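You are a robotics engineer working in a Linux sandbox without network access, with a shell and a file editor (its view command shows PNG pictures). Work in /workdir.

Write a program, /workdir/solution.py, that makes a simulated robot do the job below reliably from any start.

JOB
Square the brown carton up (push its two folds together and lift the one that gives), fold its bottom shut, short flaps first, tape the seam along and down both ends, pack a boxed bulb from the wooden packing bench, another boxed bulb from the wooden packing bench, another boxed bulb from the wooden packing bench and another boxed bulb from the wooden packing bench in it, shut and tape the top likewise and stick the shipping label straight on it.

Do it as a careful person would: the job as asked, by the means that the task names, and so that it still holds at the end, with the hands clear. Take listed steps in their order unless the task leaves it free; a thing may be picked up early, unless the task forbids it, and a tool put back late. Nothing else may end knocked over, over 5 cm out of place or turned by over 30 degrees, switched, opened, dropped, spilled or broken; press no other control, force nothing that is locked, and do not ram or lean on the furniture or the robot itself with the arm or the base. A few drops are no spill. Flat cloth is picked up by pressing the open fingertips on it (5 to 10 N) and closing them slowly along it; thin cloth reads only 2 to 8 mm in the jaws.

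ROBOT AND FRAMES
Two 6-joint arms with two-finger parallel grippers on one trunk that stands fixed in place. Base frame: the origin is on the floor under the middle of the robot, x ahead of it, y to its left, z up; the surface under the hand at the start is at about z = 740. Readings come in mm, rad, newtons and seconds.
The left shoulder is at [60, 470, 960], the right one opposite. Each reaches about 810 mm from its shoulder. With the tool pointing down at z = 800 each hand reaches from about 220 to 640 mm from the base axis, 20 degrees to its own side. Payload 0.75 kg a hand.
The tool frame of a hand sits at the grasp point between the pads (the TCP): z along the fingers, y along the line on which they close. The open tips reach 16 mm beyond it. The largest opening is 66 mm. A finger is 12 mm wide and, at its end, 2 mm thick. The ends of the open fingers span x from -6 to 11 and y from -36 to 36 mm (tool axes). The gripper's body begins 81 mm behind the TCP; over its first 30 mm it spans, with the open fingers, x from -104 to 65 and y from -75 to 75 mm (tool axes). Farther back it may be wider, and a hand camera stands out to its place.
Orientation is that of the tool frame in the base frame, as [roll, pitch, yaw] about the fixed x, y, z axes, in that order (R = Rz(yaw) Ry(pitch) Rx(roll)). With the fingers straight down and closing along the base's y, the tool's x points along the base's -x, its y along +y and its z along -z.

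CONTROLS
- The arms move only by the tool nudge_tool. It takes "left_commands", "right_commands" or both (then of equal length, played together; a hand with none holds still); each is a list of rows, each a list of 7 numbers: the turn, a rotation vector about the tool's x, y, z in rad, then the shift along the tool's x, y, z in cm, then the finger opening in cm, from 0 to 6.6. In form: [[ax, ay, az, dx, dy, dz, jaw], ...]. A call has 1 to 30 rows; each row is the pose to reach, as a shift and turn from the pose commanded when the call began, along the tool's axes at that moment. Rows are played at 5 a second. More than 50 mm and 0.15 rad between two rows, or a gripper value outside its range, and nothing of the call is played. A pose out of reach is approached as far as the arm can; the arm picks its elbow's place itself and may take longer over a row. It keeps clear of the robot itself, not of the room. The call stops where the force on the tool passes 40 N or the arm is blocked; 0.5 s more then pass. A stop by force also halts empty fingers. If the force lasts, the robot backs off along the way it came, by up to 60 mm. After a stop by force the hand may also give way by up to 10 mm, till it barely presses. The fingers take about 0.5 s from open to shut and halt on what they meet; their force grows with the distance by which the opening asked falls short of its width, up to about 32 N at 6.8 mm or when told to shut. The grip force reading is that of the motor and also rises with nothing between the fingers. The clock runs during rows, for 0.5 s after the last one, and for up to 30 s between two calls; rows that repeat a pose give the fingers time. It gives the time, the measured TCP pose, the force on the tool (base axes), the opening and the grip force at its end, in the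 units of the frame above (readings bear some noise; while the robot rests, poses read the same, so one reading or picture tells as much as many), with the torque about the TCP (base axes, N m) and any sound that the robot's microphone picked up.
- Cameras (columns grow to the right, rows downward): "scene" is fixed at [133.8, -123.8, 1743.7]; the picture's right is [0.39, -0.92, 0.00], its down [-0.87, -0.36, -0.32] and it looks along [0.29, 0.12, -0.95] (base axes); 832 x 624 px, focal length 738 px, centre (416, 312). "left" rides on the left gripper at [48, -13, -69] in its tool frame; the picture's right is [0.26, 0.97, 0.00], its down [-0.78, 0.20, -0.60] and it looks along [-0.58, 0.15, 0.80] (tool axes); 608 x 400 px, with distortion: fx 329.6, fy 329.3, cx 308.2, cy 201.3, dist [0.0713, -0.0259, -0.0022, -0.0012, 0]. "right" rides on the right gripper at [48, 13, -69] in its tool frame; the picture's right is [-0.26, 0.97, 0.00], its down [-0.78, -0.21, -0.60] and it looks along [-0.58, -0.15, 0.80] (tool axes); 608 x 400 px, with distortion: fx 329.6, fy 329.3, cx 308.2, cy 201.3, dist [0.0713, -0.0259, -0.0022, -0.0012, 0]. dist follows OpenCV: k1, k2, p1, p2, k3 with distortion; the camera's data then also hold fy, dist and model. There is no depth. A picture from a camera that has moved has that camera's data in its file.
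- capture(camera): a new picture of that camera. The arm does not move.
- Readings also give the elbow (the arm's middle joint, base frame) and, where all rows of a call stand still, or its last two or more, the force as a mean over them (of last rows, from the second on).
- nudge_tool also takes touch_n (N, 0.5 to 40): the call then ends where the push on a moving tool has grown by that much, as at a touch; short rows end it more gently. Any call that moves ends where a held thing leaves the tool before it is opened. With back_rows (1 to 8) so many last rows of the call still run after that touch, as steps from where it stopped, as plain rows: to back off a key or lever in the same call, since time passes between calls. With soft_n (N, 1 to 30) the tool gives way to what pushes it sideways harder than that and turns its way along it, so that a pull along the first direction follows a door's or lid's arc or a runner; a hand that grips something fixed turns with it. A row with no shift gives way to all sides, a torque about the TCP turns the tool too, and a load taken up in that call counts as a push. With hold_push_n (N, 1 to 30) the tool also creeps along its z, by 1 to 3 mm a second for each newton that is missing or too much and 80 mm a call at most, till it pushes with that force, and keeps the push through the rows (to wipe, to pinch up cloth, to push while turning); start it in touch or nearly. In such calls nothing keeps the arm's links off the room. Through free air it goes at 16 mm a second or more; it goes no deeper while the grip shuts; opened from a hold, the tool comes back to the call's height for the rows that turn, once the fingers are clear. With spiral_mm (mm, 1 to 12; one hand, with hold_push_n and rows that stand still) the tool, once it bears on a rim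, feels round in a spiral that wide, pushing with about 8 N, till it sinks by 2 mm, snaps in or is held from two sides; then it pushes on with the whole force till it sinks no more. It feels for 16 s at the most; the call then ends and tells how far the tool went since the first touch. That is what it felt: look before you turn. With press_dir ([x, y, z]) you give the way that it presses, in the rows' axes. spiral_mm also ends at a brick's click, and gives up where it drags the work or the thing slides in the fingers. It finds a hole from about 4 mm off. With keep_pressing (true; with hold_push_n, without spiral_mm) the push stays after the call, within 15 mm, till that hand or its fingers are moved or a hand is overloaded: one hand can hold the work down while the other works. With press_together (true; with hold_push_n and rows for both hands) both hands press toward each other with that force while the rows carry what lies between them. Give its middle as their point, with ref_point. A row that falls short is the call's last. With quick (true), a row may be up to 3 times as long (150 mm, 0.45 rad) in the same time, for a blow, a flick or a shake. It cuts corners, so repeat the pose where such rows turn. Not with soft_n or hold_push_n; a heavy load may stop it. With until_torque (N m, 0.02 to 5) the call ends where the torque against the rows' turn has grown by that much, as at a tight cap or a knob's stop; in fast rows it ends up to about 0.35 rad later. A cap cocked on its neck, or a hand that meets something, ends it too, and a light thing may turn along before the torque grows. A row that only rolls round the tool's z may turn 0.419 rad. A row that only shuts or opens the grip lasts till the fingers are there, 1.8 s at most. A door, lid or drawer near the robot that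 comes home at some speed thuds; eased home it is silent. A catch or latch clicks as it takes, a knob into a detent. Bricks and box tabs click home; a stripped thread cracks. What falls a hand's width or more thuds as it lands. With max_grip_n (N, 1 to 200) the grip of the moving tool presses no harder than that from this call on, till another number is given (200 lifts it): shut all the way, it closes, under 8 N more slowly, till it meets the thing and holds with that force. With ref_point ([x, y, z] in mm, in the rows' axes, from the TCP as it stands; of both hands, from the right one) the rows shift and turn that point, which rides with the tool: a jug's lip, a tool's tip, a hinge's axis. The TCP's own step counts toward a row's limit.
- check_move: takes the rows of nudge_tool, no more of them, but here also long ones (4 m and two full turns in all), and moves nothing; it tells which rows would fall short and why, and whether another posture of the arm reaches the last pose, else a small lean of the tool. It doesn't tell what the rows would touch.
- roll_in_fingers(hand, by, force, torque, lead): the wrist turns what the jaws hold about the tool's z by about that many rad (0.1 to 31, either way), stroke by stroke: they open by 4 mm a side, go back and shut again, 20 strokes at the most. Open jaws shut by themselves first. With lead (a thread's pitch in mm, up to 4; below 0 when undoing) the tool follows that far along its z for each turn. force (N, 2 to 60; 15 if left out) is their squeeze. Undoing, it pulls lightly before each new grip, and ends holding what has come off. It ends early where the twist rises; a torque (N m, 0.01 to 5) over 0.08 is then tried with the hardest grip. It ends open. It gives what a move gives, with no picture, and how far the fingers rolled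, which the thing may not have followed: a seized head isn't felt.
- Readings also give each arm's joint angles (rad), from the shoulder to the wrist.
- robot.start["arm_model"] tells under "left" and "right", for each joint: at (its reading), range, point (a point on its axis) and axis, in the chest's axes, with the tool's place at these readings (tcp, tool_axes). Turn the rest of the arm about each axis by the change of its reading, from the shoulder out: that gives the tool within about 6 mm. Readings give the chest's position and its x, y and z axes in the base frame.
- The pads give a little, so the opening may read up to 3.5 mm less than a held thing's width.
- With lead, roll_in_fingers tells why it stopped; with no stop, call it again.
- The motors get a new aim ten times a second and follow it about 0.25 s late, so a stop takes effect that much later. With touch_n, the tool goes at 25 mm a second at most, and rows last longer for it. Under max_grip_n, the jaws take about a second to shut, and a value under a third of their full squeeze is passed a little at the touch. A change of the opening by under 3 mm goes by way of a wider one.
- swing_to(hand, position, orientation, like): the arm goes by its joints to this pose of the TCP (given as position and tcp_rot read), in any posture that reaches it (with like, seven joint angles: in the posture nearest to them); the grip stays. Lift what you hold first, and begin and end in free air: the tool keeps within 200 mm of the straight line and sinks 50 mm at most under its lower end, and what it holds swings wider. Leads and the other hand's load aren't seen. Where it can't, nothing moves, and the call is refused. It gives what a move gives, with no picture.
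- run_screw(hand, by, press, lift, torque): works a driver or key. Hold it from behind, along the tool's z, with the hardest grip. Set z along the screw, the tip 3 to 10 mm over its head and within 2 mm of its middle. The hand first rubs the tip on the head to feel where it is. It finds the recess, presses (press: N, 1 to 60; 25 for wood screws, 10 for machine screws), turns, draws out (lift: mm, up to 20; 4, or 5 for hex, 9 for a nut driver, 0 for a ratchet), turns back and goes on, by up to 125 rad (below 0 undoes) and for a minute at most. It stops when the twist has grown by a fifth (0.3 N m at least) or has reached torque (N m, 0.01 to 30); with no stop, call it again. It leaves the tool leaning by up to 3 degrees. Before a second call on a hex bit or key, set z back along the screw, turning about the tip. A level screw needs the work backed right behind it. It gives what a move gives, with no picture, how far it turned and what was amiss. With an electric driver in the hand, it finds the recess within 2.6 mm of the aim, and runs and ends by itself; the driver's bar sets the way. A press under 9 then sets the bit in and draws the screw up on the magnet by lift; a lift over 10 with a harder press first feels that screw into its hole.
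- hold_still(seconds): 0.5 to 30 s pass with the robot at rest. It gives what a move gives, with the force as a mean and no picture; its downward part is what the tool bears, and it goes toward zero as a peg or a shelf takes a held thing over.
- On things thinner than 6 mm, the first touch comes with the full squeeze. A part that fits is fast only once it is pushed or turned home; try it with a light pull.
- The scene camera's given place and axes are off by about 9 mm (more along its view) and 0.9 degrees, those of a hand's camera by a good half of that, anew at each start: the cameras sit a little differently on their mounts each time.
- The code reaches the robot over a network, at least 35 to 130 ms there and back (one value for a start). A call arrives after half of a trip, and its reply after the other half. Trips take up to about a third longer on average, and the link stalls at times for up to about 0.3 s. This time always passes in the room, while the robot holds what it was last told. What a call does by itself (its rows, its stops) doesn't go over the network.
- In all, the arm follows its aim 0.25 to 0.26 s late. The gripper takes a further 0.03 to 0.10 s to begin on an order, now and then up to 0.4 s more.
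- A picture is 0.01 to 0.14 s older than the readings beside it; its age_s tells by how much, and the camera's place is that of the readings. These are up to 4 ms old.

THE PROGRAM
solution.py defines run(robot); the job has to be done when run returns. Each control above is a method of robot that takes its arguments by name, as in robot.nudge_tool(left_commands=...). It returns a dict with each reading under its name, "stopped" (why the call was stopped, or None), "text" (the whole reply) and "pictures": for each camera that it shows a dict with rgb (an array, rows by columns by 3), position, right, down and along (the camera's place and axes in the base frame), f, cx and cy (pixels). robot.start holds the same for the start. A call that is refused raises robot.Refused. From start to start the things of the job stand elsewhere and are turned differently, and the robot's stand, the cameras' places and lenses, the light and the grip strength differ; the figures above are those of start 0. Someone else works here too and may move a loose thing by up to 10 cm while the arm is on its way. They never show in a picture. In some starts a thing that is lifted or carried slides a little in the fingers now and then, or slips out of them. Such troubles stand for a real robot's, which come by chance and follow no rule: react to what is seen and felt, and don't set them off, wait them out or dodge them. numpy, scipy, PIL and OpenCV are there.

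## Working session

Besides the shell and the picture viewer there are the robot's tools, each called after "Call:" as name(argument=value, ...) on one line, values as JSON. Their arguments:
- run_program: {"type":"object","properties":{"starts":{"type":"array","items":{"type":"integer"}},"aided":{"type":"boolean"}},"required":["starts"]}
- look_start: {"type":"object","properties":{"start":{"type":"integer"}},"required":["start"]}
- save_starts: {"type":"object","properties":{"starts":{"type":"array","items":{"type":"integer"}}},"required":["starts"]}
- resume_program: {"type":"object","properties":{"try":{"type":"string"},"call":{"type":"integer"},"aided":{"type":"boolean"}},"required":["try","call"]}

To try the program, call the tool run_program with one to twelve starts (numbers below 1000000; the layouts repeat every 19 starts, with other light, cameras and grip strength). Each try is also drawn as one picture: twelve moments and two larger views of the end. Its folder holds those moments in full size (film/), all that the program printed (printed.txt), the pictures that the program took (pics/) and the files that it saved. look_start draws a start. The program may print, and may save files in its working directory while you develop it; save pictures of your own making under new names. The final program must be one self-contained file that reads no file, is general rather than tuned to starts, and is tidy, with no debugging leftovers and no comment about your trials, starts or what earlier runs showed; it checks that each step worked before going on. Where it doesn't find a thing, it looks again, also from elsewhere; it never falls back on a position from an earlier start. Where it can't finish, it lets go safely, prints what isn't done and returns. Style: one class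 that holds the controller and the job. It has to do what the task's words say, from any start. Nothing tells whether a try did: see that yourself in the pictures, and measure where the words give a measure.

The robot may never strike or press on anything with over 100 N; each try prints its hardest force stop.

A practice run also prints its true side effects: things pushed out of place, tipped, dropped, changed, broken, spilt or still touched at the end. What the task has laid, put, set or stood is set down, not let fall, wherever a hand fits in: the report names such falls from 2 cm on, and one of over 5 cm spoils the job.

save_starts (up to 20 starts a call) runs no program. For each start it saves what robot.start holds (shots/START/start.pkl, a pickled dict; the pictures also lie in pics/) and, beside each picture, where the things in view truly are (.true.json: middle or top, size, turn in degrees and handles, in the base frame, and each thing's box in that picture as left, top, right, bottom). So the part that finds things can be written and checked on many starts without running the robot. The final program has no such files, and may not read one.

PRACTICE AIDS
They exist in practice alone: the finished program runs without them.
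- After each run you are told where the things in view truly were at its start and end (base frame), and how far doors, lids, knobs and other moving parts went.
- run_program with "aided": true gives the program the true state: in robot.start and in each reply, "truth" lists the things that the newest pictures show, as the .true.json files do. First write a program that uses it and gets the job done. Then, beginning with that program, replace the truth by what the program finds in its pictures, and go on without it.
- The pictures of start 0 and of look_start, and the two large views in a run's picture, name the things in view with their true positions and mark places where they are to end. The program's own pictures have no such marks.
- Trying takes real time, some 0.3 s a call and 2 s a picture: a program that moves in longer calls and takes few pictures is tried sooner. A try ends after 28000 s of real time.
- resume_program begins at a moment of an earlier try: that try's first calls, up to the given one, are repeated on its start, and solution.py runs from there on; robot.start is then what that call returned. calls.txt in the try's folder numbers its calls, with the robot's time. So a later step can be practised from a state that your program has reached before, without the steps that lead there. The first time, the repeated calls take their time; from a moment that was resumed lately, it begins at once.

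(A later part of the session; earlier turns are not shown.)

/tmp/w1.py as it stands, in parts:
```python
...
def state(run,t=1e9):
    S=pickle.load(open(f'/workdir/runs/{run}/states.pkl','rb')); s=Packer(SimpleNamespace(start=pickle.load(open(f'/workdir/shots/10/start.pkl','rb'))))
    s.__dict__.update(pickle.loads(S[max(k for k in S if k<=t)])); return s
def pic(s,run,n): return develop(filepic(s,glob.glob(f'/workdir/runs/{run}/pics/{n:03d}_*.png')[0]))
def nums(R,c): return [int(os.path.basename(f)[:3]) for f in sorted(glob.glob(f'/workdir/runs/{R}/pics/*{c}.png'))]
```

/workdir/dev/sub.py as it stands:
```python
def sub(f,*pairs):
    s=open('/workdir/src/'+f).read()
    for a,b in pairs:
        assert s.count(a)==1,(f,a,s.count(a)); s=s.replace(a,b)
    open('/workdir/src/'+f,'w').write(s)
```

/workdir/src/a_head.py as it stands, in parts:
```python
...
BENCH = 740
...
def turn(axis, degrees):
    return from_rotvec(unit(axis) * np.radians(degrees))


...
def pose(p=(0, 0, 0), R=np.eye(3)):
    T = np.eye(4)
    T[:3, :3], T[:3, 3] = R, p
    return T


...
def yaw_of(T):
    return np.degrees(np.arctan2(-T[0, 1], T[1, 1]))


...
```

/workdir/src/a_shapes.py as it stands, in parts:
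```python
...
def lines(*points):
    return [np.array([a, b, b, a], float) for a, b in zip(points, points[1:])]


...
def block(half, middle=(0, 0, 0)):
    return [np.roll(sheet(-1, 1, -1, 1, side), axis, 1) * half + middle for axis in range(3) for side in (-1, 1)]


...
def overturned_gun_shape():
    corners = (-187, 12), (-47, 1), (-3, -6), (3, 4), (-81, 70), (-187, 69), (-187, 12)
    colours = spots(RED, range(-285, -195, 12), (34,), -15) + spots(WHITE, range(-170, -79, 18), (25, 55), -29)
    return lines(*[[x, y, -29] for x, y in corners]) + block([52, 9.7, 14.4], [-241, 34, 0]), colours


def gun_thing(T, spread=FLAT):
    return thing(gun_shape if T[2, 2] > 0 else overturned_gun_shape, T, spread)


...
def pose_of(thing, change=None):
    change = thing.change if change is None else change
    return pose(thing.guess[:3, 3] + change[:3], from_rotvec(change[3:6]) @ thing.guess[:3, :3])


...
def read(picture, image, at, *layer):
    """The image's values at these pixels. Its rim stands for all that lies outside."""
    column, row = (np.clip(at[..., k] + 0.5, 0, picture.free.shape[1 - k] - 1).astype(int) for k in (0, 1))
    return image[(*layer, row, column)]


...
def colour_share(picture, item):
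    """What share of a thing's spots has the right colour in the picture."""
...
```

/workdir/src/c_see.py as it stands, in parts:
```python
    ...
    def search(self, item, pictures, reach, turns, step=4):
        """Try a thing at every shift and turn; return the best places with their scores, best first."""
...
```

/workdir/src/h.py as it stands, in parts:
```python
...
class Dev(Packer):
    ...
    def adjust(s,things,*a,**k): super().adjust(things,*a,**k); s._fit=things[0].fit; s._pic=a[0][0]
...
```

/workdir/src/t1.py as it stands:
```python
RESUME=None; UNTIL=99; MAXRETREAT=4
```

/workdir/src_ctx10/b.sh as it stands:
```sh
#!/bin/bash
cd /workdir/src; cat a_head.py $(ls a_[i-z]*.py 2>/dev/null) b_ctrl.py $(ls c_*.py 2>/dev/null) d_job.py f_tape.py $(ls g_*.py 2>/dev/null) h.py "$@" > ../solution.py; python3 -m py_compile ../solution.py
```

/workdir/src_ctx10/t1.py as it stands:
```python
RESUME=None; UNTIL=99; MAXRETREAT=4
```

```bash
cd /workdir/src; cat > /tmp/e.py <<'E'
exec(open('/workdir/dev/sub.py').read())
sub('a_shapes.py',("""    corners = (-187, 12), (-47, 1), (-3, -6), (3, 4), (-81, 70), (-187, 69), (-187, 12)
""","""    corners = (-184, 16), (-49, 2), (-5, -10), (1, 1), (-82, 71), (-185, 70), (-184, 16)
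"""),("""lines(*[[x, y, -29] for x, y in corners]) + block([52, 9.7, 14.4], [-241, 34, 0])""","""lines(*[[x, y, -32] for x, y in corners]) + block([47, 9.7, 14.4], [-246, 34, 0])"""))
E
python3 /tmp/e.py; ./b.sh t1.py; cat dev/v.py 2>/dev/null | head -5; cat ../dev/v.py; cat > /tmp/t9.py <<'E'
exec(open('/tmp/w1.py').read())
R='081_start25'; s=state(R)
print(nums(R,'right')[-8:])
P=[]
for n in (616,619,622):
    P.append(pic(s,R,n))
    for side in (0,180):
        gun = gun_thing(pose([540, -560, BENCH + 29], turn(X, side)))
        gun.guess = s.search(gun, P[-2:], (320, 290), range(0, 360, 4), 5)[0][1]
        s.adjust([gun], P)
        print(n,side,round(gun.fit,2),gun.count,round(colour_share(P[-1],gun),2),pose_of(gun)[:3,3].round(),round(yaw_of(pose_of(gun))))
E
python3 /tmp/t9.py
```

```text
import sys,pickle,glob,json,time,os
S='/workdir/src/'
exec(compile(''.join(open(f).read() for f in [S+'a_head.py']+sorted(glob.glob(S+'a_[i-z]*.py'))+[S+'b_ctrl.py']+sorted(glob.glob(S+'c_*.py'))+[S+'d_job.py',S+'f_tape.py']+sorted(glob.glob(S+'g_*.py'))),'src','exec'))
np.set_printoptions(precision=1,suppress=True,linewidth=200)
L={}; exec(open('/workdir/dev/layouts.py').read().replace("__name__=='__main__'","0"),L)
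def truth(k):
    o,b=L['things'](k%19); lw=o.get('left wall',o.get('back wall')); yaw=np.degrees(np.arctan2(-lw['axis'][1],-lw['axis'][0])); t=o['shipping label']
    return flat(*lw['centre'][:2],740,yaw)@pose([0,-120 if 'left wall' in o else 80,0]),[flat(*t['centre'],t['yaw']) for t in b],flat(*t['centre'],t['yaw']+90)
def xyy(T): return np.r_[T[:2,3],yaw_of(T)]
def draw(p,things,scale=1,crop=None):
    im=cv2.resize(p.rgb[...,::-1],None,fx=scale,fy=scale,interpolation=cv2.INTER_CUBIC if scale>1 else cv2.INTER_AREA); Q=np.vstack([outline(t)[0] for t in things])
    _,P,ac=in_view(p,Q,Q,6); uv=pixels(p,place(inverse(p.pose),P)); miss,cl=nearest_edges(p,uv,ac,2); fr=read(p,p.free,uv)
    for u,m,c,f in zip(uv,miss,cl,fr):
        if f: cv2.circle(im,tuple(int(v) for v in ((u+.5)*scale-.5)*16),int(12*max(scale,1)**.5),(0,255,0) if c>.1 and abs(m)<1.6 else (255,0,255),-1,cv2.LINE_AA,4)
    return im if crop is None else im[int(crop[1]*scale):int(crop[3]*scale),int(crop[0]*scale):int(crop[2]*scale)]
def mont(ims,cols):
    h=max(i.shape[0] for i in ims); w=max(i.shape[1] for i in ims); W=np.zeros((h*((len(ims)+cols-1)//cols),w*cols,3),'u1')
    for j,i in enumerate(ims): W[(j//cols)*h:(j//cols)*h+i.shape[0],(j%cols)*w:(j%cols)*w+i.shape[1]]=i
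    cv2.imwrite('/tmp/m.png',W)
def load(k):
    rec=pickle.load(open(f'/workdir/runs/071_start{k}/rec.pkl','rb')); s=Packer(SimpleNamespace(start=rec[0][1]))
    first=[s.picture_from(c,s.reply['pictures'][c]) for c in CAMERAS]; P=[]
    for c,r,last in rec[1:]: s.reply=last; P.append(s.picture_from(c,r['pictures'][c]))
    return s,first,P,rec
def filepic(s,f):
    d=json.load(open(f[:-4]+'.json')); d['rgb']=cv2.imread(f)[...,::-1].copy(); return s.picture_from(f[:-4].split('_')[-1],d)
def robot_of(k):
    s=Packer(SimpleNamespace(start=pickle.load(open(f'/workdir/shots/{k}/start.pkl','rb'))))
    for c in CAMERAS: s.picture_from(c,s.reply['pictures'][c])
    if os.path.exists(f'/tmp/cal{k}.pkl'): s.error,s.fingers=pickle.load(open(f'/tmp/cal{k}.pkl','rb'))[:2]
    return s
[591, 595, 598, 601, 612, 616, 619, 622]
616 0 0.46 115.0 0.2 [ 383. -643.  769.] -38
616 180 0.84 75.0 1.0 [ 399. -421.  769.] -146
619 0 0.43 247.0 0.55 [ 455. -561.  769.] 16
619 180 0.71 157.0 1.0 [ 397. -421.  769.] -146
622 0 0.37 361.0 0.18 [ 455. -562.  769.] 15
622 180 0.75 224.0 1.0 [ 398. -421.  769.] -146
```

Call:
run_program(starts=[1,2,4,7,9,11,12,13,16,25], aided=true)

```text
start 1: the program ran to its end; ended at 1462 s after 649 calls; force stops 0; side effects: none; picture: runs/085_start1/film.png
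truly, at the start (base frame, mm): brown carton middle [443.0, -229.0, 742.0], turned -88.0 degrees; boxed bulb middle [332.0, 89.0, 764.0], turned 18.0 degrees; brown carton inside top [394.0, -230.0, 823.0], turned -88.0 degrees; boxed bulb middle [450.0, 80.0, 764.0], turned -3.0 degrees; boxed bulb middle [504.0, -9.0, 764.0], turned 21.0 degrees; boxed bulb middle [377.0, -29.0, 764.0], turned 5.0 degrees; shipping label middle [641.0, 73.0, 815.0], turned -73.0 degrees; brown carton front bottom flap middle [347.0, -232.0, 742.0], turned to 0.0 degrees (shut 90.0, open 0.0); brown carton left bottom flap middle [349.0, -192.0, 748.0], turned to 0.0 degrees (shut 90.0, open 0.0); brown carton left wall middle [442.0, -188.0, 748.0], turned to 2.0 degrees (shut 90.0, open 0.0); brown carton back bottom flap middle [353.0, -392.0, 751.0], turned to 0.0 degrees (shut 90.0, open 0.0); brown carton back wall middle [449.0, -388.0, 751.0], turned to 178.0 degrees (shut 90.0, open 0.0); brown carton left top flap middle [534.0, -185.0, 748.0], turned to 0.0 degrees (shut 90.0, open 0.0); brown carton front top flap middle [539.0, -225.0, 742.0], turned to 0.0 degrees (shut 90.0, open 0.0); brown carton back top flap middle [545.0, -385.0, 751.0], turned to 0.0 degrees (shut 90.0, open 0.0); carton leaflet middle [692.0, -240.0, 873.0], turned -90.0 degrees
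truly, at the end (base frame, mm): brown carton middle [447.0, -154.0, 797.0], turned -45.0 degrees; shipping label middle [415.0, -183.0, 855.0], turned -136.0 degrees; brown carton left top flap middle [332.0, -156.0, 849.0], turned to 90.0 degrees (shut 90.0, open 0.0); brown carton left wall middle [303.0, -127.0, 797.0], turned to 89.8 degrees (shut 90.0, open 0.0); brown carton right top flap middle [447.0, -270.0, 849.0], turned to 90.0 degrees (shut 90.0, open 0.0); brown carton back top flap middle [361.0, -242.0, 853.0], turned to 90.0 degrees (shut 90.0, open 0.0); brown carton front top flap middle [418.0, -183.0, 853.0], turned to 90.3 degrees (shut 90.0, open 0.0); brown carton back wall middle [332.0, -271.0, 797.0], turned to 90.2 degrees (shut 90.0, open 0.0); brown carton right wall middle [476.0, -298.0, 797.0], turned to 89.8 degrees (shut 90.0, open 0.0); red tape gun middle [577.0, -633.0, 769.0], turned 28.0 degrees; label feeder middle [666.0, 81.0, 777.0], turned -73.0 degrees
truly, parts that move: brown carton front bottom flap turns from 90 (shut) to 0 (open) degrees: 0 at the start, 0 to 90.3 on the way, 90 at the end; brown carton left bottom flap turns from 90 (shut) to 0 (open) degrees: 0 at the start, 0 to 95.8 on the way, 89.7 at the end; brown carton left wall turns from 90 (shut) to 0 (open) degrees: 2 at the start, 2 to 133.2 on the way, 89.8 at the end; brown carton back bottom flap turns from 90 (shut) to 0 (open) degrees: 0 at the start, 0 to 90.3 on the way, 90 at the end; brown carton back wall turns from 90 (shut) to 0 (open) degrees: 178 at the start, 46.8 to 178 on the way, 90.2 at the end; brown carton left top flap turns from 90 (shut) to 0 (open) degrees: 0 at the start, 0 to 96.3 on the way, 90 at the end; brown carton front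 top flap turns from 90 (shut) to 0 (open) degrees: 0 at the start, -42.2 to 90.3 on the way, 90.3 at the end; brown carton back top flap turns from 90 (shut) to 0 (open) degrees: 0 at the start, -41.1 to 90.3 on the way, 90 at the end
Trying to move the bulbs out of the way: it is not where it was

start 2: the program ran to its end; ended at 723 s after 323 calls; force stops 0; side effects: none; picture: runs/085_start2/film.png
truly, at the start (base frame, mm): brown carton middle [418.0, -231.0, 742.0], turned -100.0 degrees; boxed bulb middle [461.0, 110.0, 764.0], turned 14.0 degrees; brown carton inside top [369.0, -222.0, 823.0], turned -100.0 degrees; boxed bulb middle [470.0, 24.0, 764.0], turned -4.0 degrees; boxed bulb middle [340.0, 5.0, 764.0], turned 12.0 degrees; boxed bulb middle [347.0, 136.0, 764.0], turned 22.0 degrees; shipping label middle [609.0, 80.0, 815.0], turned -104.0 degrees; brown carton left bottom flap middle [334.0, -175.0, 748.0], turned to 0.0 degrees (shut 90.0, open 0.0); brown carton front bottom flap middle [323.0, -214.0, 742.0], turned to 0.0 degrees (shut 90.0, open 0.0); brown carton left wall middle [425.0, -192.0, 748.0], turned to 2.0 degrees (shut 90.0, open 0.0); brown carton back bottom flap middle [294.0, -371.0, 751.0], turned to 0.0 degrees (shut 90.0, open 0.0); brown carton left top flap middle [516.0, -209.0, 748.0], turned to 0.0 degrees (shut 90.0, open 0.0); brown carton front top flap middle [513.0, -249.0, 742.0], turned to 0.0 degrees (shut 90.0, open 0.0); brown carton back wall middle [389.0, -389.0, 751.0], turned to 178.0 degrees (shut 90.0, open 0.0); label feeder middle [634.0, 73.0, 777.0], turned -104.0 degrees; brown carton back top flap middle [484.0, -406.0, 751.0], turned to 0.0 degrees (shut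 90.0, open 0.0)
truly, at the end (base frame, mm): brown carton middle [328.0, -265.0, 876.0], turned -44.0 degrees; boxed bulb middle [291.0, 290.0, 764.0], turned 91.0 degrees; brown carton inside top [385.0, -206.0, 926.0], turned -44.0 degrees; boxed bulb middle [362.0, 290.0, 764.0], turned 91.0 degrees; boxed bulb middle [436.0, 289.0, 764.0], turned -90.0 degrees; boxed bulb middle [510.0, 291.0, 764.0], turned 91.0 degrees; shipping label middle [609.0, 80.0, 815.0], turned -104.0 degrees; red tape gun middle [328.0, -479.0, 782.0], turned -9.0 degrees; brown carton left bottom flap middle [327.0, -150.0, 930.0], turned to 87.1 degrees (shut 90.0, open 0.0); brown carton left wall middle [298.0, -121.0, 876.0], turned to 89.9 degrees (shut 90.0, open 0.0); brown carton back bottom flap middle [420.0, -169.0, 958.0], turned to 49.8 degrees (shut 90.0, open 0.0); brown carton back wall middle [442.0, -147.0, 876.0], turned to 90.1 degrees (shut 90.0, open 0.0); brown carton front bottom flap middle [350.0, -243.0, 958.0], turned to 49.9 degrees (shut 90.0, open 0.0); brown carton left top flap middle [298.0, -121.0, 784.0], turned to 0.0 degrees (shut 90.0, open 0.0); brown carton right wall middle [473.0, -290.0, 876.0], turned to 89.9 degrees (shut 90.0, open 0.0); brown carton right bottom flap middle [444.0, -262.0, 930.0], turned to 87.1 degrees (shut 90.0, open 0.0)
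truly, parts that move: brown carton left bottom flap turns from 90 (shut) to 0 (open) degrees: 0 at the start, 0 to 95.8 on the way, 87.1 at the end; brown carton front bottom flap turns from 90 (shut) to 0 (open) degrees: 0 at the start, 0 to 90.3 on the way, 49.9 at the end; brown carton left wall turns from 90 (shut) to 0 (open) degrees: 2 at the start, 2 to 132 on the way, 89.9 at the end; brown carton back bottom flap turns from 90 (shut) to 0 (open) degrees: 0 at the start, 0 to 90.3 on the way, 49.8 at the end; brown carton left top flap turns from 90 (shut) to 0 (open) degrees: 0 at the start, 0 to 0 on the way, 0 at the end; brown carton front top flap turns from 90 (shut) to 0 (open) degrees: 0 at the start, 0 to 2 on the way, 1.5 at the end; brown carton back wall turns from 90 (shut) to 0 (open) degrees: 178 at the start, 48 to 178 on the way, 90.1 at the end; brown carton back top flap turns from 90 (shut) to 0 (open) degrees: 0 at the start, -1 to 0.1 on the way, -1 at the end
Trying to move the bulbs out of the way: it is not where it was
Trying to tape the bottom: the arm was stopped
Trying to tape the bottom: the tape gun is not to be seen
Trying to tape the bottom: the tape gun is not to be seen
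Trying to tape the bottom: the tape gun is not to be seen
ABORT SystemError('too many retreats')

start 4: the program ran to its end; ended at 206 s after 124 calls; force stops 0; side effects: none; picture: runs/085_start4/film.png
truly, at the start (base frame, mm): brown carton middle [390.0, -140.0, 742.0], turned -90.0 degrees; boxed bulb middle [464.0, 43.0, 764.0], turned -77.0 degrees; brown carton inside top [340.0, -140.0, 823.0], turned -90.0 degrees; boxed bulb middle [435.0, 164.0, 764.0], turned 5.0 degrees; boxed bulb middle [303.0, 70.0, 764.0], turned 3.0 degrees; boxed bulb middle [309.0, 165.0, 764.0], turned -4.0 degrees; shipping label middle [575.0, 115.0, 815.0], turned -90.0 degrees; brown carton left wall middle [390.0, -100.0, 748.0], turned to 2.0 degrees (shut 90.0, open 0.0); brown carton front top flap middle [486.0, -140.0, 742.0], turned to 0.0 degrees (shut 90.0, open 0.0); brown carton back wall middle [390.0, -300.0, 751.0], turned to 178.0 degrees (shut 90.0, open 0.0); brown carton left top flap middle [482.0, -100.0, 748.0], turned to 0.0 degrees (shut 90.0, open 0.0); brown carton front bottom flap middle [294.0, -140.0, 742.0], turned to 0.0 degrees (shut 90.0, open 0.0); brown carton left bottom flap middle [298.0, -100.0, 748.0], turned to 0.0 degrees (shut 90.0, open 0.0); brown carton back top flap middle [486.0, -300.0, 751.0], turned to 0.0 degrees (shut 90.0, open 0.0); brown carton back bottom flap middle [294.0, -300.0, 751.0], turned to 0.0 degrees (shut 90.0, open 0.0); carton leaflet middle [642.0, -190.0, 873.0], turned -90.0 degrees
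truly, at the end (base frame, mm): boxed bulb middle [464.0, 43.0, 764.0], turned -77.0 degrees; brown carton inside top [340.0, -140.0, 823.0], turned -90.0 degrees; boxed bulb middle [435.0, 164.0, 764.0], turned 5.0 degrees; boxed bulb middle [303.0, 70.0, 764.0], turned 3.0 degrees; boxed bulb middle [341.0, 254.0, 764.0], turned -10.0 degrees; shipping label middle [575.0, 115.0, 815.0], turned -90.0 degrees; brown carton back bottom flap middle [294.0, -300.0, 751.0], turned to 0.0 degrees (shut 90.0, open 0.0); brown carton back wall middle [390.0, -300.0, 751.0], turned to 178.0 degrees (shut 90.0, open 0.0); red tape gun middle [424.0, -548.0, 769.0], turned 5.0 degrees; brown carton back top flap middle [486.0, -300.0, 751.0], turned to 0.0 degrees (shut 90.0, open 0.0); brown carton front bottom flap middle [294.0, -140.0, 742.0], turned to 0.0 degrees (shut 90.0, open 0.0); brown carton left bottom flap middle [298.0, -100.0, 748.0], turned to 0.0 degrees (shut 90.0, open 0.0); brown carton left wall middle [390.0, -100.0, 748.0], turned to 2.0 degrees (shut 90.0, open 0.0); brown carton front top flap middle [486.0, -140.0, 742.0], turned to 0.0 degrees (shut 90.0, open 0.0); carton leaflet middle [642.0, -190.0, 873.0], turned -90.0 degrees
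truly, parts that move: brown carton left wall turns from 90 (shut) to 0 (open) degrees: 2 at the start, 2 to 2 on the way, 2 at the end; brown carton front top flap turns from 90 (shut) to 0 (open) degrees: 0 at the start, 0 to 0 on the way, 0 at the end; brown carton back wall turns from 90 (shut) to 0 (open) degrees: 178 at the start, 178 to 178 on the way, 178 at the end; brown carton left top flap turns from 90 (shut) to 0 (open) degrees: 0 at the start, 0 to 0 on the way, 0 at the end; brown carton front bottom flap turns from 90 (shut) to 0 (open) degrees: 0 at the start, 0 to 0 on the way, 0 at the end; brown carton left bottom flap turns from 90 (shut) to 0 (open) degrees: 0 at the start, 0 to 0 on the way, 0 at the end; brown carton back top flap turns from 90 (shut) to 0 (open) degrees: 0 at the start, 0 to 0 on the way, 0 at the end; brown carton back bottom flap turns from 90 (shut) to 0 (open) degrees: 0 at the start, 0 to 0 on the way, 0 at the end
Trying to move the bulbs out of the way: it is not where it was
Trying to move the bulbs out of the way: it is not where it was
Trying to move the bulbs out of the way: it is not where it was
Trying to move the bulbs out of the way: it is not where it was

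start 7: the program ran to its end; ended at 282 s after 165 calls; force stops 0; side effects: none; picture: runs/085_start7/film.png
truly, at the start (base frame, mm): brown carton middle [390.0, -126.0, 742.0], turned -103.0 degrees; boxed bulb middle [315.0, 192.0, 764.0], turned -4.0 degrees; brown carton inside top [342.0, -116.0, 823.0], turned -103.0 degrees; boxed bulb middle [428.0, 75.0, 764.0], turned -78.0 degrees; boxed bulb middle [317.0, 74.0, 764.0], turned -12.0 degrees; boxed bulb middle [434.0, 202.0, 764.0], turned 3.0 degrees; shipping label middle [562.0, 112.0, 815.0], turned -93.0 degrees; brown carton left bottom flap middle [309.0, -67.0, 748.0], turned to 0.0 degrees (shut 90.0, open 0.0); brown carton left wall middle [399.0, -87.0, 748.0], turned to 2.0 degrees (shut 90.0, open 0.0); brown carton front bottom flap middle [296.0, -105.0, 742.0], turned to 0.0 degrees (shut 90.0, open 0.0); brown carton left top flap middle [489.0, -108.0, 748.0], turned to 0.0 degrees (shut 90.0, open 0.0); brown carton front top flap middle [484.0, -148.0, 742.0], turned to 0.0 degrees (shut 90.0, open 0.0); brown carton back bottom flap middle [261.0, -261.0, 751.0], turned to 0.0 degrees (shut 90.0, open 0.0); brown carton back wall middle [355.0, -282.0, 751.0], turned to 178.0 degrees (shut 90.0, open 0.0); brown carton back top flap middle [449.0, -304.0, 751.0], turned to 0.0 degrees (shut 90.0, open 0.0); carton leaflet middle [647.0, -188.0, 873.0], turned -90.0 degrees
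truly, at the end (base frame, mm): brown carton middle [390.0, -126.0, 742.0], turned -103.0 degrees; boxed bulb middle [273.0, 341.0, 764.0], turned 91.0 degrees; brown carton inside top [342.0, -116.0, 823.0], turned -103.0 degrees; boxed bulb middle [346.0, 343.0, 764.0], turned 92.0 degrees; boxed bulb middle [317.0, 74.0, 764.0], turned -12.0 degrees; shipping label middle [562.0, 112.0, 815.0], turned -93.0 degrees; boxed bulb middle [428.0, 75.0, 764.0], turned -78.0 degrees; brown carton left bottom flap middle [309.0, -67.0, 748.0], turned to 0.0 degrees (shut 90.0, open 0.0); brown carton left wall middle [399.0, -87.0, 748.0], turned to 2.0 degrees (shut 90.0, open 0.0); brown carton front bottom flap middle [296.0, -105.0, 742.0], turned to 0.0 degrees (shut 90.0, open 0.0); brown carton left top flap middle [489.0, -108.0, 748.0], turned to 0.0 degrees (shut 90.0, open 0.0); brown carton right wall middle [346.0, -322.0, 745.0], turned to 2.0 degrees (shut 90.0, open 0.0); brown carton back wall middle [355.0, -282.0, 751.0], turned to 178.0 degrees (shut 90.0, open 0.0); label feeder middle [588.0, 111.0, 777.0], turned -93.0 degrees; brown carton right top flap middle [437.0, -342.0, 745.0], turned to -0.0 degrees (shut 90.0, open 0.0); brown carton back bottom flap middle [261.0, -261.0, 751.0], turned to 0.0 degrees (shut 90.0, open 0.0)
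truly, parts that move: brown carton left bottom flap turns from 90 (shut) to 0 (open) degrees: 0 at the start, 0 to 0 on the way, 0 at the end; brown carton left wall turns from 90 (shut) to 0 (open) degrees: 2 at the start, 2 to 2 on the way, 2 at the end; brown carton front bottom flap turns from 90 (shut) to 0 (open) degrees: 0 at the start, 0 to 0 on the way, 0 at the end; brown carton left top flap turns from 90 (shut) to 0 (open) degrees: 0 at the start, 0 to 0 on the way, 0 at the end; brown carton front top flap turns from 90 (shut) to 0 (open) degrees: 0 at the start, 0 to 0 on the way, 0 at the end; brown carton back bottom flap turns from 90 (shut) to 0 (open) degrees: 0 at the start, 0 to 0 on the way, 0 at the end; brown carton back wall turns from 90 (shut) to 0 (open) degrees: 178 at the start, 178 to 178 on the way, 178 at the end; brown carton back top flap turns from 90 (shut) to 0 (open) degrees: 0 at the start, 0 to 0 on the way, 0 at the end
Trying to move the bulbs out of the way: it is not where it was
Trying to move the bulbs out of the way: it is not where it was
Trying to move the bulbs out of the way: it is not where it was
Trying to move the bulbs out of the way: it is not where it was
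Trying to move the bulbs out of the way: it is not where it was
ABORT SystemError('too many retreats')

start 9: the program ran to its end; ended at 849 s after 415 calls; force stops 0; side effects: none; picture: runs/085_start9/film.png
truly, at the start (base frame, mm): brown carton middle [405.0, -106.0, 742.0], turned -78.0 degrees; boxed bulb middle [484.0, 74.0, 764.0], turned 2.0 degrees; brown carton inside top [357.0, -116.0, 823.0], turned -78.0 degrees; boxed bulb middle [463.0, 151.0, 764.0], turned 1.0 degrees; boxed bulb middle [347.0, 85.0, 764.0], turned 9.0 degrees; boxed bulb middle [347.0, 188.0, 764.0], turned 23.0 degrees; shipping label middle [589.0, 141.0, 815.0], turned -89.0 degrees; brown carton left bottom flap middle [307.0, -86.0, 748.0], turned to 0.0 degrees (shut 90.0, open 0.0); brown carton front bottom flap middle [311.0, -126.0, 742.0], turned to 0.0 degrees (shut 90.0, open 0.0); brown carton left wall middle [397.0, -66.0, 748.0], turned to 2.0 degrees (shut 90.0, open 0.0); brown carton left top flap middle [487.0, -47.0, 748.0], turned to 0.0 degrees (shut 90.0, open 0.0); brown carton front top flap middle [500.0, -86.0, 742.0], turned to 0.0 degrees (shut 90.0, open 0.0); brown carton back bottom flap middle [345.0, -282.0, 751.0], turned to 0.0 degrees (shut 90.0, open 0.0); brown carton back wall middle [439.0, -262.0, 751.0], turned to 178.0 degrees (shut 90.0, open 0.0); brown carton back top flap middle [533.0, -242.0, 751.0], turned to 0.0 degrees (shut 90.0, open 0.0); label feeder middle [615.0, 141.0, 777.0], turned -89.0 degrees
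truly, at the end (base frame, mm): brown carton middle [302.0, -299.0, 876.0], turned -44.0 degrees; boxed bulb middle [290.0, 340.0, 764.0], turned 90.0 degrees; brown carton inside top [359.0, -240.0, 926.0], turned -44.0 degrees; boxed bulb middle [364.0, 341.0, 764.0], turned 90.0 degrees; boxed bulb middle [432.0, 286.0, 764.0], turned 70.0 degrees; boxed bulb middle [511.0, 345.0, 764.0], turned -89.0 degrees; shipping label middle [589.0, 141.0, 815.0], turned -89.0 degrees; brown carton left bottom flap middle [300.0, -184.0, 930.0], turned to 87.2 degrees (shut 90.0, open 0.0); brown carton left wall middle [271.0, -155.0, 876.0], turned to 89.9 degrees (shut 90.0, open 0.0); brown carton back bottom flap middle [394.0, -204.0, 958.0], turned to 51.2 degrees (shut 90.0, open 0.0); brown carton front bottom flap middle [324.0, -276.0, 958.0], turned to 51.2 degrees (shut 90.0, open 0.0); brown carton back wall middle [416.0, -181.0, 876.0], turned to 90.1 degrees (shut 90.0, open 0.0); brown carton right bottom flap middle [417.0, -297.0, 930.0], turned to 87.2 degrees (shut 90.0, open 0.0); brown carton right wall middle [446.0, -325.0, 876.0], turned to 89.9 degrees (shut 90.0, open 0.0); red tape gun middle [509.0, -80.0, 817.0], turned 59.0 degrees; brown carton front top flap middle [302.0, -298.0, 780.0], turned to 1.1 degrees (shut 90.0, open 0.0)
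truly, parts that move: brown carton left bottom flap turns from 90 (shut) to 0 (open) degrees: 0 at the start, 0 to 96.2 on the way, 87.2 at the end; brown carton front bottom flap turns from 90 (shut) to 0 (open) degrees: 0 at the start, 0 to 90.3 on the way, 51.2 at the end; brown carton left wall turns from 90 (shut) to 0 (open) degrees: 2 at the start, 2 to 132.1 on the way, 89.9 at the end; brown carton left top flap turns from 90 (shut) to 0 (open) degrees: 0 at the start, 0 to 0 on the way, 0 at the end; brown carton front top flap turns from 90 (shut) to 0 (open) degrees: 0 at the start, -0.2 to 1.7 on the way, 1.1 at the end; brown carton back bottom flap turns from 90 (shut) to 0 (open) degrees: 0 at the start, 0 to 90.3 on the way, 51.2 at the end; brown carton back wall turns from 90 (shut) to 0 (open) degrees: 178 at the start, 47.9 to 178 on the way, 90.1 at the end; brown carton back top flap turns from 90 (shut) to 0 (open) degrees: 0 at the start, -3.3 to 1.4 on the way, 0.1 at the end
Trying to move the bulbs out of the way: it is not where it was
Trying to move the bulbs out of the way: it is not where it was
Trying to tape the bottom: the arm was stopped
Trying to tape the bottom: the tape gun is not to be seen
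Trying to tape the bottom: the tape gun is not to be seen
ABORT SystemError('too many retreats')

start 11: the program ran to its end; ended at 208 s after 124 calls; force stops 0; side effects: none; picture: runs/085_start11/film.png
truly, at the start (base frame, mm): brown carton middle [364.0, -122.0, 742.0], turned -74.0 degrees; boxed bulb middle [540.0, 179.0, 764.0], turned -13.0 degrees; brown carton inside top [316.0, -136.0, 823.0], turned -74.0 degrees; boxed bulb middle [335.0, 136.0, 764.0], turned 0.0 degrees; boxed bulb middle [330.0, 241.0, 764.0], turned 13.0 degrees; boxed bulb middle [494.0, 77.0, 764.0], turned 58.0 degrees; shipping label middle [645.0, 216.0, 815.0], turned -98.0 degrees; brown carton left bottom flap middle [264.0, -110.0, 748.0], turned to 0.0 degrees (shut 90.0, open 0.0); brown carton left wall middle [353.0, -84.0, 748.0], turned to 2.0 degrees (shut 90.0, open 0.0); brown carton front bottom flap middle [272.0, -150.0, 742.0], turned to 0.0 degrees (shut 90.0, open 0.0); label feeder middle [671.0, 212.0, 777.0], turned -98.0 degrees; brown carton left top flap middle [441.0, -58.0, 748.0], turned to 0.0 degrees (shut 90.0, open 0.0); brown carton front top flap middle [456.0, -95.0, 742.0], turned to 0.0 degrees (shut 90.0, open 0.0); brown carton back bottom flap middle [317.0, -303.0, 751.0], turned to 0.0 degrees (shut 90.0, open 0.0); brown carton back wall middle [409.0, -276.0, 751.0], turned to 178.0 degrees (shut 90.0, open 0.0); brown carton back top flap middle [502.0, -248.0, 751.0], turned to 0.0 degrees (shut 90.0, open 0.0)
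truly, at the end (base frame, mm): brown carton middle [364.0, -122.0, 742.0], turned -74.0 degrees; boxed bulb middle [540.0, 179.0, 764.0], turned -13.0 degrees; brown carton inside top [316.0, -136.0, 823.0], turned -74.0 degrees; boxed bulb middle [335.0, 136.0, 764.0], turned 0.0 degrees; boxed bulb middle [330.0, 241.0, 764.0], turned 13.0 degrees; boxed bulb middle [494.0, 77.0, 764.0], turned 58.0 degrees; shipping label middle [645.0, 216.0, 815.0], turned -98.0 degrees; brown carton back bottom flap middle [317.0, -303.0, 751.0], turned to 0.0 degrees (shut 90.0, open 0.0); brown carton back wall middle [409.0, -276.0, 751.0], turned to 178.0 degrees (shut 90.0, open 0.0); red tape gun middle [500.0, -535.0, 769.0], turned 22.0 degrees; brown carton back top flap middle [502.0, -248.0, 751.0], turned to 0.0 degrees (shut 90.0, open 0.0); brown carton front bottom flap middle [272.0, -150.0, 742.0], turned to 0.0 degrees (shut 90.0, open 0.0); brown carton left bottom flap middle [264.0, -110.0, 748.0], turned to 0.0 degrees (shut 90.0, open 0.0); brown carton left wall middle [353.0, -84.0, 748.0], turned to 2.0 degrees (shut 90.0, open 0.0); brown carton front top flap middle [456.0, -95.0, 742.0], turned to 0.0 degrees (shut 90.0, open 0.0)
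truly, parts that move: brown carton left bottom flap turns from 90 (shut) to 0 (open) degrees: 0 at the start, 0 to 0 on the way, 0 at the end; brown carton left wall turns from 90 (shut) to 0 (open) degrees: 2 at the start, 2 to 2 on the way, 2 at the end; brown carton front bottom flap turns from 90 (shut) to 0 (open) degrees: 0 at the start, 0 to 0 on the way, 0 at the end; brown carton left top flap turns from 90 (shut) to 0 (open) degrees: 0 at the start, 0 to 0 on the way, 0 at the end; brown carton front top flap turns from 90 (shut) to 0 (open) degrees: 0 at the start, 0 to 0 on the way, 0 at the end; brown carton back bottom flap turns from 90 (shut) to 0 (open) degrees: 0 at the start, 0 to 0 on the way, 0 at the end; brown carton back wall turns from 90 (shut) to 0 (open) degrees: 178 at the start, 178 to 178 on the way, 178 at the end; brown carton back top flap turns from 90 (shut) to 0 (open) degrees: 0 at the start, 0 to 0 on the way, 0 at the end
Trying to move the bulbs out of the way: it is not where it was
Trying to move the bulbs out of the way: it is not where it was
Trying to move the bulbs out of the way: it is not where it was
Trying to move the bulbs out of the way: it is not where it was

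start 12: the program ran to its end; ended at 1723 s after 751 calls; force stops 0; side effects: none; picture: runs/085_start12/film.png
truly, at the start (base frame, mm): brown carton middle [361.0, -160.0, 742.0], turned -74.0 degrees; boxed bulb middle [532.0, 24.0, 764.0], turned -5.0 degrees; brown carton inside top [313.0, -174.0, 823.0], turned -74.0 degrees; boxed bulb middle [382.0, 34.0, 764.0], turned -2.0 degrees; boxed bulb middle [364.0, 146.0, 764.0], turned -30.0 degrees; boxed bulb middle [488.0, 128.0, 764.0], turned 17.0 degrees; shipping label middle [629.0, 134.0, 815.0], turned -91.0 degrees; brown carton left wall middle [349.0, -121.0, 748.0], turned to 2.0 degrees (shut 90.0, open 0.0); brown carton left bottom flap middle [261.0, -147.0, 748.0], turned to 0.0 degrees (shut 90.0, open 0.0); brown carton front bottom flap middle [268.0, -187.0, 742.0], turned to 0.0 degrees (shut 90.0, open 0.0); brown carton left top flap middle [438.0, -95.0, 748.0], turned to 0.0 degrees (shut 90.0, open 0.0); brown carton front top flap middle [453.0, -133.0, 742.0], turned to 0.0 degrees (shut 90.0, open 0.0); brown carton back wall middle [406.0, -313.0, 751.0], turned to 178.0 degrees (shut 90.0, open 0.0); brown carton back bottom flap middle [313.0, -340.0, 751.0], turned to 0.0 degrees (shut 90.0, open 0.0); brown carton back top flap middle [498.0, -286.0, 751.0], turned to 0.0 degrees (shut 90.0, open 0.0); label feeder middle [655.0, 134.0, 777.0], turned -91.0 degrees
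truly, at the end (base frame, mm): brown carton middle [453.0, -152.0, 797.0], turned -45.0 degrees; shipping label middle [420.0, -184.0, 855.0], turned -135.0 degrees; brown carton left top flap middle [338.0, -153.0, 849.0], turned to 90.0 degrees (shut 90.0, open 0.0); brown carton left wall middle [309.0, -125.0, 797.0], turned to 89.8 degrees (shut 90.0, open 0.0); brown carton right top flap middle [454.0, -267.0, 849.0], turned to 90.0 degrees (shut 90.0, open 0.0); brown carton back top flap middle [367.0, -240.0, 853.0], turned to 90.1 degrees (shut 90.0, open 0.0); brown carton front top flap middle [425.0, -181.0, 853.0], turned to 90.3 degrees (shut 90.0, open 0.0); brown carton back wall middle [338.0, -269.0, 797.0], turned to 90.2 degrees (shut 90.0, open 0.0); brown carton right wall middle [482.0, -296.0, 797.0], turned to 89.8 degrees (shut 90.0, open 0.0); red tape gun middle [536.0, -635.0, 769.0], turned -6.0 degrees; label feeder middle [655.0, 134.0, 777.0], turned -91.0 degrees
truly, parts that move: brown carton left wall turns from 90 (shut) to 0 (open) degrees: 2 at the start, 2 to 132.4 on the way, 89.8 at the end; brown carton left bottom flap turns from 90 (shut) to 0 (open) degrees: 0 at the start, 0 to 96.2 on the way, 89.7 at the end; brown carton front bottom flap turns from 90 (shut) to 0 (open) degrees: 0 at the start, 0 to 90.3 on the way, 90 at the end; brown carton left top flap turns from 90 (shut) to 0 (open) degrees: 0 at the start, 0 to 96.9 on the way, 90 at the end; brown carton front top flap turns from 90 (shut) to 0 (open) degrees: 0 at the start, -41.5 to 90.3 on the way, 90.3 at the end; brown carton back wall turns from 90 (shut) to 0 (open) degrees: 178 at the start, 47.6 to 178 on the way, 90.2 at the end; brown carton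 back bottom flap turns from 90 (shut) to 0 (open) degrees: 0 at the start, 0 to 90.3 on the way, 90 at the end; brown carton back top flap turns from 90 (shut) to 0 (open) degrees: 0 at the start, -42.3 to 90.3 on the way, 90.1 at the end
Trying to tape the top: the pictures show that it did not work
Trying to stick the label on: it is not where it was
Trying to stick the label on: it is not where it was

start 13: the program ran to its end; ended at 292 s after 165 calls; force stops 1, the hardest at 40 N; side effects: none; picture: runs/085_start13/film.png
truly, at the start (base frame, mm): brown carton middle [390.0, -117.0, 742.0], turned -80.0 degrees; boxed bulb middle [496.0, 71.0, 764.0], turned 21.0 degrees; brown carton inside top [341.0, -126.0, 823.0], turned -80.0 degrees; boxed bulb middle [340.0, 120.0, 764.0], turned 18.0 degrees; boxed bulb middle [337.0, 257.0, 764.0], turned -4.0 degrees; boxed bulb middle [521.0, 216.0, 764.0], turned 13.0 degrees; shipping label middle [631.0, 168.0, 815.0], turned -97.0 degrees; brown carton left wall middle [383.0, -78.0, 748.0], turned to 2.0 degrees (shut 90.0, open 0.0); brown carton left bottom flap middle [292.0, -94.0, 748.0], turned to 0.0 degrees (shut 90.0, open 0.0); brown carton front bottom flap middle [295.0, -134.0, 742.0], turned to 0.0 degrees (shut 90.0, open 0.0); brown carton left top flap middle [474.0, -62.0, 748.0], turned to 0.0 degrees (shut 90.0, open 0.0); brown carton front top flap middle [485.0, -101.0, 742.0], turned to 0.0 degrees (shut 90.0, open 0.0); brown carton back wall middle [418.0, -275.0, 751.0], turned to 178.0 degrees (shut 90.0, open 0.0); brown carton back bottom flap middle [323.0, -292.0, 751.0], turned to 0.0 degrees (shut 90.0, open 0.0); brown carton back top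 flap middle [513.0, -258.0, 751.0], turned to 0.0 degrees (shut 90.0, open 0.0); carton leaflet middle [692.0, -153.0, 873.0], turned -92.0 degrees
truly, at the end (base frame, mm): brown carton middle [390.0, -117.0, 742.0], turned -80.0 degrees; boxed bulb middle [292.0, 383.0, 764.0], turned 90.0 degrees; brown carton inside top [341.0, -126.0, 823.0], turned -80.0 degrees; boxed bulb middle [365.0, 381.0, 764.0], turned 90.0 degrees; boxed bulb middle [340.0, 120.0, 764.0], turned 18.0 degrees; shipping label middle [631.0, 168.0, 815.0], turned -97.0 degrees; boxed bulb middle [496.0, 71.0, 764.0], turned 21.0 degrees; brown carton back bottom flap middle [323.0, -292.0, 751.0], turned to 0.0 degrees (shut 90.0, open 0.0); brown carton back wall middle [418.0, -275.0, 751.0], turned to 178.0 degrees (shut 90.0, open 0.0); brown carton back top flap middle [513.0, -258.0, 751.0], turned to 0.0 degrees (shut 90.0, open 0.0); red tape gun middle [555.0, -490.0, 769.0], turned -14.0 degrees; brown carton front bottom flap middle [295.0, -134.0, 742.0], turned to 0.0 degrees (shut 90.0, open 0.0); brown carton left bottom flap middle [292.0, -94.0, 748.0], turned to 0.0 degrees (shut 90.0, open 0.0); brown carton left wall middle [383.0, -78.0, 748.0], turned to 2.0 degrees (shut 90.0, open 0.0)
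truly, parts that move: brown carton left wall turns from 90 (shut) to 0 (open) degrees: 2 at the start, 2 to 2 on the way, 2 at the end; brown carton left bottom flap turns from 90 (shut) to 0 (open) degrees: 0 at the start, 0 to 0 on the way, 0 at the end; brown carton front bottom flap turns from 90 (shut) to 0 (open) degrees: 0 at the start, 0 to 0 on the way, 0 at the end; brown carton left top flap turns from 90 (shut) to 0 (open) degrees: 0 at the start, 0 to 0 on the way, 0 at the end; brown carton front top flap turns from 90 (shut) to 0 (open) degrees: 0 at the start, 0 to 0 on the way, 0 at the end; brown carton back wall turns from 90 (shut) to 0 (open) degrees: 178 at the start, 178 to 178 on the way, 178 at the end; brown carton back bottom flap turns from 90 (shut) to 0 (open) degrees: 0 at the start, 0 to 0 on the way, 0 at the end; brown carton back top flap turns from 90 (shut) to 0 (open) degrees: 0 at the start, 0 to 0 on the way, 0 at the end
Trying to move the bulbs out of the way: it is not where it was
Trying to move the bulbs out of the way: it is not where it was
Trying to move the bulbs out of the way: the arm was stopped
Trying to move the bulbs out of the way: it is not where it was

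start 16: the program ran to its end; ended at 1600 s after 711 calls; force stops 0; side effects: none; picture: runs/085_start16/film.png
truly, at the start (base frame, mm): brown carton middle [416.0, -228.0, 742.0], turned -80.0 degrees; boxed bulb middle [362.0, 162.0, 764.0], turned 22.0 degrees; brown carton inside top [367.0, -237.0, 823.0], turned -80.0 degrees; boxed bulb middle [339.0, 10.0, 764.0], turned -18.0 degrees; boxed bulb middle [497.0, 162.0, 764.0], turned 4.0 degrees; boxed bulb middle [468.0, 17.0, 764.0], turned 167.0 degrees; shipping label middle [631.0, 99.0, 815.0], turned -67.0 degrees; brown carton left bottom flap middle [317.0, -205.0, 748.0], turned to 0.0 degrees (shut 90.0, open 0.0); brown carton front bottom flap middle [321.0, -245.0, 742.0], turned to 0.0 degrees (shut 90.0, open 0.0); brown carton left wall middle [409.0, -189.0, 748.0], turned to 2.0 degrees (shut 90.0, open 0.0); brown carton left top flap middle [500.0, -173.0, 748.0], turned to 0.0 degrees (shut 90.0, open 0.0); label feeder middle [655.0, 109.0, 777.0], turned -67.0 degrees; brown carton front top flap middle [510.0, -212.0, 742.0], turned to 0.0 degrees (shut 90.0, open 0.0); brown carton back bottom flap middle [349.0, -403.0, 751.0], turned to 0.0 degrees (shut 90.0, open 0.0)
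truly, at the end (base frame, mm): brown carton middle [445.0, -156.0, 797.0], turned -44.0 degrees; shipping label middle [415.0, -187.0, 855.0], turned -136.0 degrees; brown carton left top flap middle [330.0, -158.0, 849.0], turned to 90.0 degrees (shut 90.0, open 0.0); brown carton left wall middle [301.0, -129.0, 797.0], turned to 89.9 degrees (shut 90.0, open 0.0); brown carton right top flap middle [446.0, -271.0, 849.0], turned to 90.0 degrees (shut 90.0, open 0.0); brown carton front top flap middle [417.0, -185.0, 853.0], turned to 90.3 degrees (shut 90.0, open 0.0); brown carton back top flap middle [359.0, -244.0, 853.0], turned to 90.0 degrees (shut 90.0, open 0.0); brown carton back wall middle [331.0, -273.0, 797.0], turned to 90.1 degrees (shut 90.0, open 0.0); brown carton right wall middle [475.0, -299.0, 797.0], turned to 89.9 degrees (shut 90.0, open 0.0); red tape gun middle [552.0, -567.0, 769.0], turned -3.0 degrees; label feeder middle [655.0, 109.0, 777.0], turned -67.0 degrees
truly, parts that move: brown carton left bottom flap turns from 90 (shut) to 0 (open) degrees: 0 at the start, 0 to 96 on the way, 89.7 at the end; brown carton front bottom flap turns from 90 (shut) to 0 (open) degrees: 0 at the start, 0 to 90.3 on the way, 90 at the end; brown carton left wall turns from 90 (shut) to 0 (open) degrees: 2 at the start, 2 to 133.6 on the way, 89.9 at the end; brown carton left top flap turns from 90 (shut) to 0 (open) degrees: 0 at the start, 0 to 96.4 on the way, 90 at the end; brown carton front top flap turns from 90 (shut) to 0 (open) degrees: 0 at the start, -42.6 to 90.3 on the way, 90.3 at the end; brown carton back bottom flap turns from 90 (shut) to 0 (open) degrees: 0 at the start, 0 to 90.3 on the way, 90 at the end; brown carton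 right bottom flap turns from 90 (shut) to 0 (open) degrees: -0 at the start, -0 to 96.3 on the way, 89.7 at the end; brown carton back wall turns from 90 (shut) to 0 (open) degrees: 178 at the start, 46.4 to 178 on the way, 90.1 at the end
Trying to move the bulbs out of the way: it is not where it was
Trying to move the bulbs out of the way: it is not where it was
Trying to move the bulbs out of the way: it is not where it was
Trying to stick the label on: the carton is not where it was

start 25: the program ran to its end; ended at 271 s after 156 calls; force stops 0; side effects: boxed small was dropped, not set down; boxed bulb was let fall 6 cm into its place; picture: runs/085_start25/film.png
truly, at the start (base frame, mm): brown carton middle [376.0, -199.0, 742.0], turned -84.0 degrees; boxed bulb middle [496.0, 120.0, 764.0], turned -8.0 degrees; brown carton inside top [326.0, -204.0, 823.0], turned -84.0 degrees; boxed bulb middle [355.0, 15.0, 764.0], turned -24.0 degrees; boxed bulb middle [365.0, 161.0, 764.0], turned -30.0 degrees; boxed bulb middle [493.0, 8.0, 764.0], turned 116.0 degrees; shipping label middle [635.0, 73.0, 815.0], turned -95.0 degrees; brown carton left wall middle [371.0, -159.0, 748.0], turned to 2.0 degrees (shut 90.0, open 0.0); brown carton left bottom flap middle [280.0, -169.0, 748.0], turned to 0.0 degrees (shut 90.0, open 0.0); brown carton front bottom flap middle [280.0, -209.0, 742.0], turned to 0.0 degrees (shut 90.0, open 0.0); brown carton left top flap middle [463.0, -149.0, 748.0], turned to 0.0 degrees (shut 90.0, open 0.0); brown carton front top flap middle [472.0, -189.0, 742.0], turned to 0.0 degrees (shut 90.0, open 0.0); brown carton back wall middle [393.0, -358.0, 751.0], turned to 178.0 degrees (shut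 90.0, open 0.0); brown carton back bottom flap middle [297.0, -368.0, 751.0], turned to 0.0 degrees (shut 90.0, open 0.0); brown carton back top flap middle [489.0, -348.0, 751.0], turned to 0.0 degrees (shut 90.0, open 0.0); carton leaflet middle [694.0, -246.0, 873.0], turned -91.0 degrees
truly, at the end (base frame, mm): boxed bulb middle [291.0, 292.0, 764.0], turned 91.0 degrees; brown carton inside top [326.0, -204.0, 823.0], turned -84.0 degrees; boxed bulb middle [413.0, 237.0, 764.0], turned 75.0 degrees; boxed bulb middle [355.0, 15.0, 764.0], turned -24.0 degrees; boxed bulb middle [493.0, 8.0, 764.0], turned 116.0 degrees; shipping label middle [635.0, 73.0, 815.0], turned -95.0 degrees; brown carton back bottom flap middle [297.0, -368.0, 751.0], turned to 0.0 degrees (shut 90.0, open 0.0); brown carton back wall middle [393.0, -358.0, 751.0], turned to 178.0 degrees (shut 90.0, open 0.0); label feeder middle [661.0, 70.0, 777.0], turned -95.0 degrees; brown carton back top flap middle [489.0, -348.0, 751.0], turned to 0.0 degrees (shut 90.0, open 0.0); brown carton front bottom flap middle [280.0, -209.0, 742.0], turned to 0.0 degrees (shut 90.0, open 0.0); brown carton left bottom flap middle [280.0, -169.0, 748.0], turned to 0.0 degrees (shut 90.0, open 0.0); brown carton left wall middle [371.0, -159.0, 748.0], turned to 2.0 degrees (shut 90.0, open 0.0); brown carton front top flap middle [472.0, -189.0, 742.0], turned to 0.0 degrees (shut 90.0, open 0.0); brown carton left top flap middle [463.0, -149.0, 748.0], turned to 0.0 degrees (shut 90.0, open 0.0); red tape gun middle [578.0, -589.0, 769.0], turned 22.0 degrees
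truly, parts that move: brown carton left wall turns from 90 (shut) to 0 (open) degrees: 2 at the start, 2 to 2 on the way, 2 at the end; brown carton left bottom flap turns from 90 (shut) to 0 (open) degrees: 0 at the start, 0 to 0 on the way, 0 at the end; brown carton front bottom flap turns from 90 (shut) to 0 (open) degrees: 0 at the start, 0 to 0 on the way, 0 at the end; brown carton left top flap turns from 90 (shut) to 0 (open) degrees: 0 at the start, 0 to 0 on the way, 0 at the end; brown carton front top flap turns from 90 (shut) to 0 (open) degrees: 0 at the start, 0 to 0 on the way, 0 at the end; brown carton back wall turns from 90 (shut) to 0 (open) degrees: 178 at the start, 178 to 178 on the way, 178 at the end; brown carton back bottom flap turns from 90 (shut) to 0 (open) degrees: 0 at the start, 0 to 0 on the way, 0 at the end; brown carton back top flap turns from 90 (shut) to 0 (open) degrees: 0 at the start, 0 to 0 on the way, 0 at the end
Trying to move the bulbs out of the way: it is not where it was
Trying to move the bulbs out of the way: it is not where it was
Trying to move the bulbs out of the way: the arm was stopped
Trying to move the bulbs out of the way: it is not where it was
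Trying to move the bulbs out of the way: it is not where it was
ABORT SystemError('too many retreats')
```

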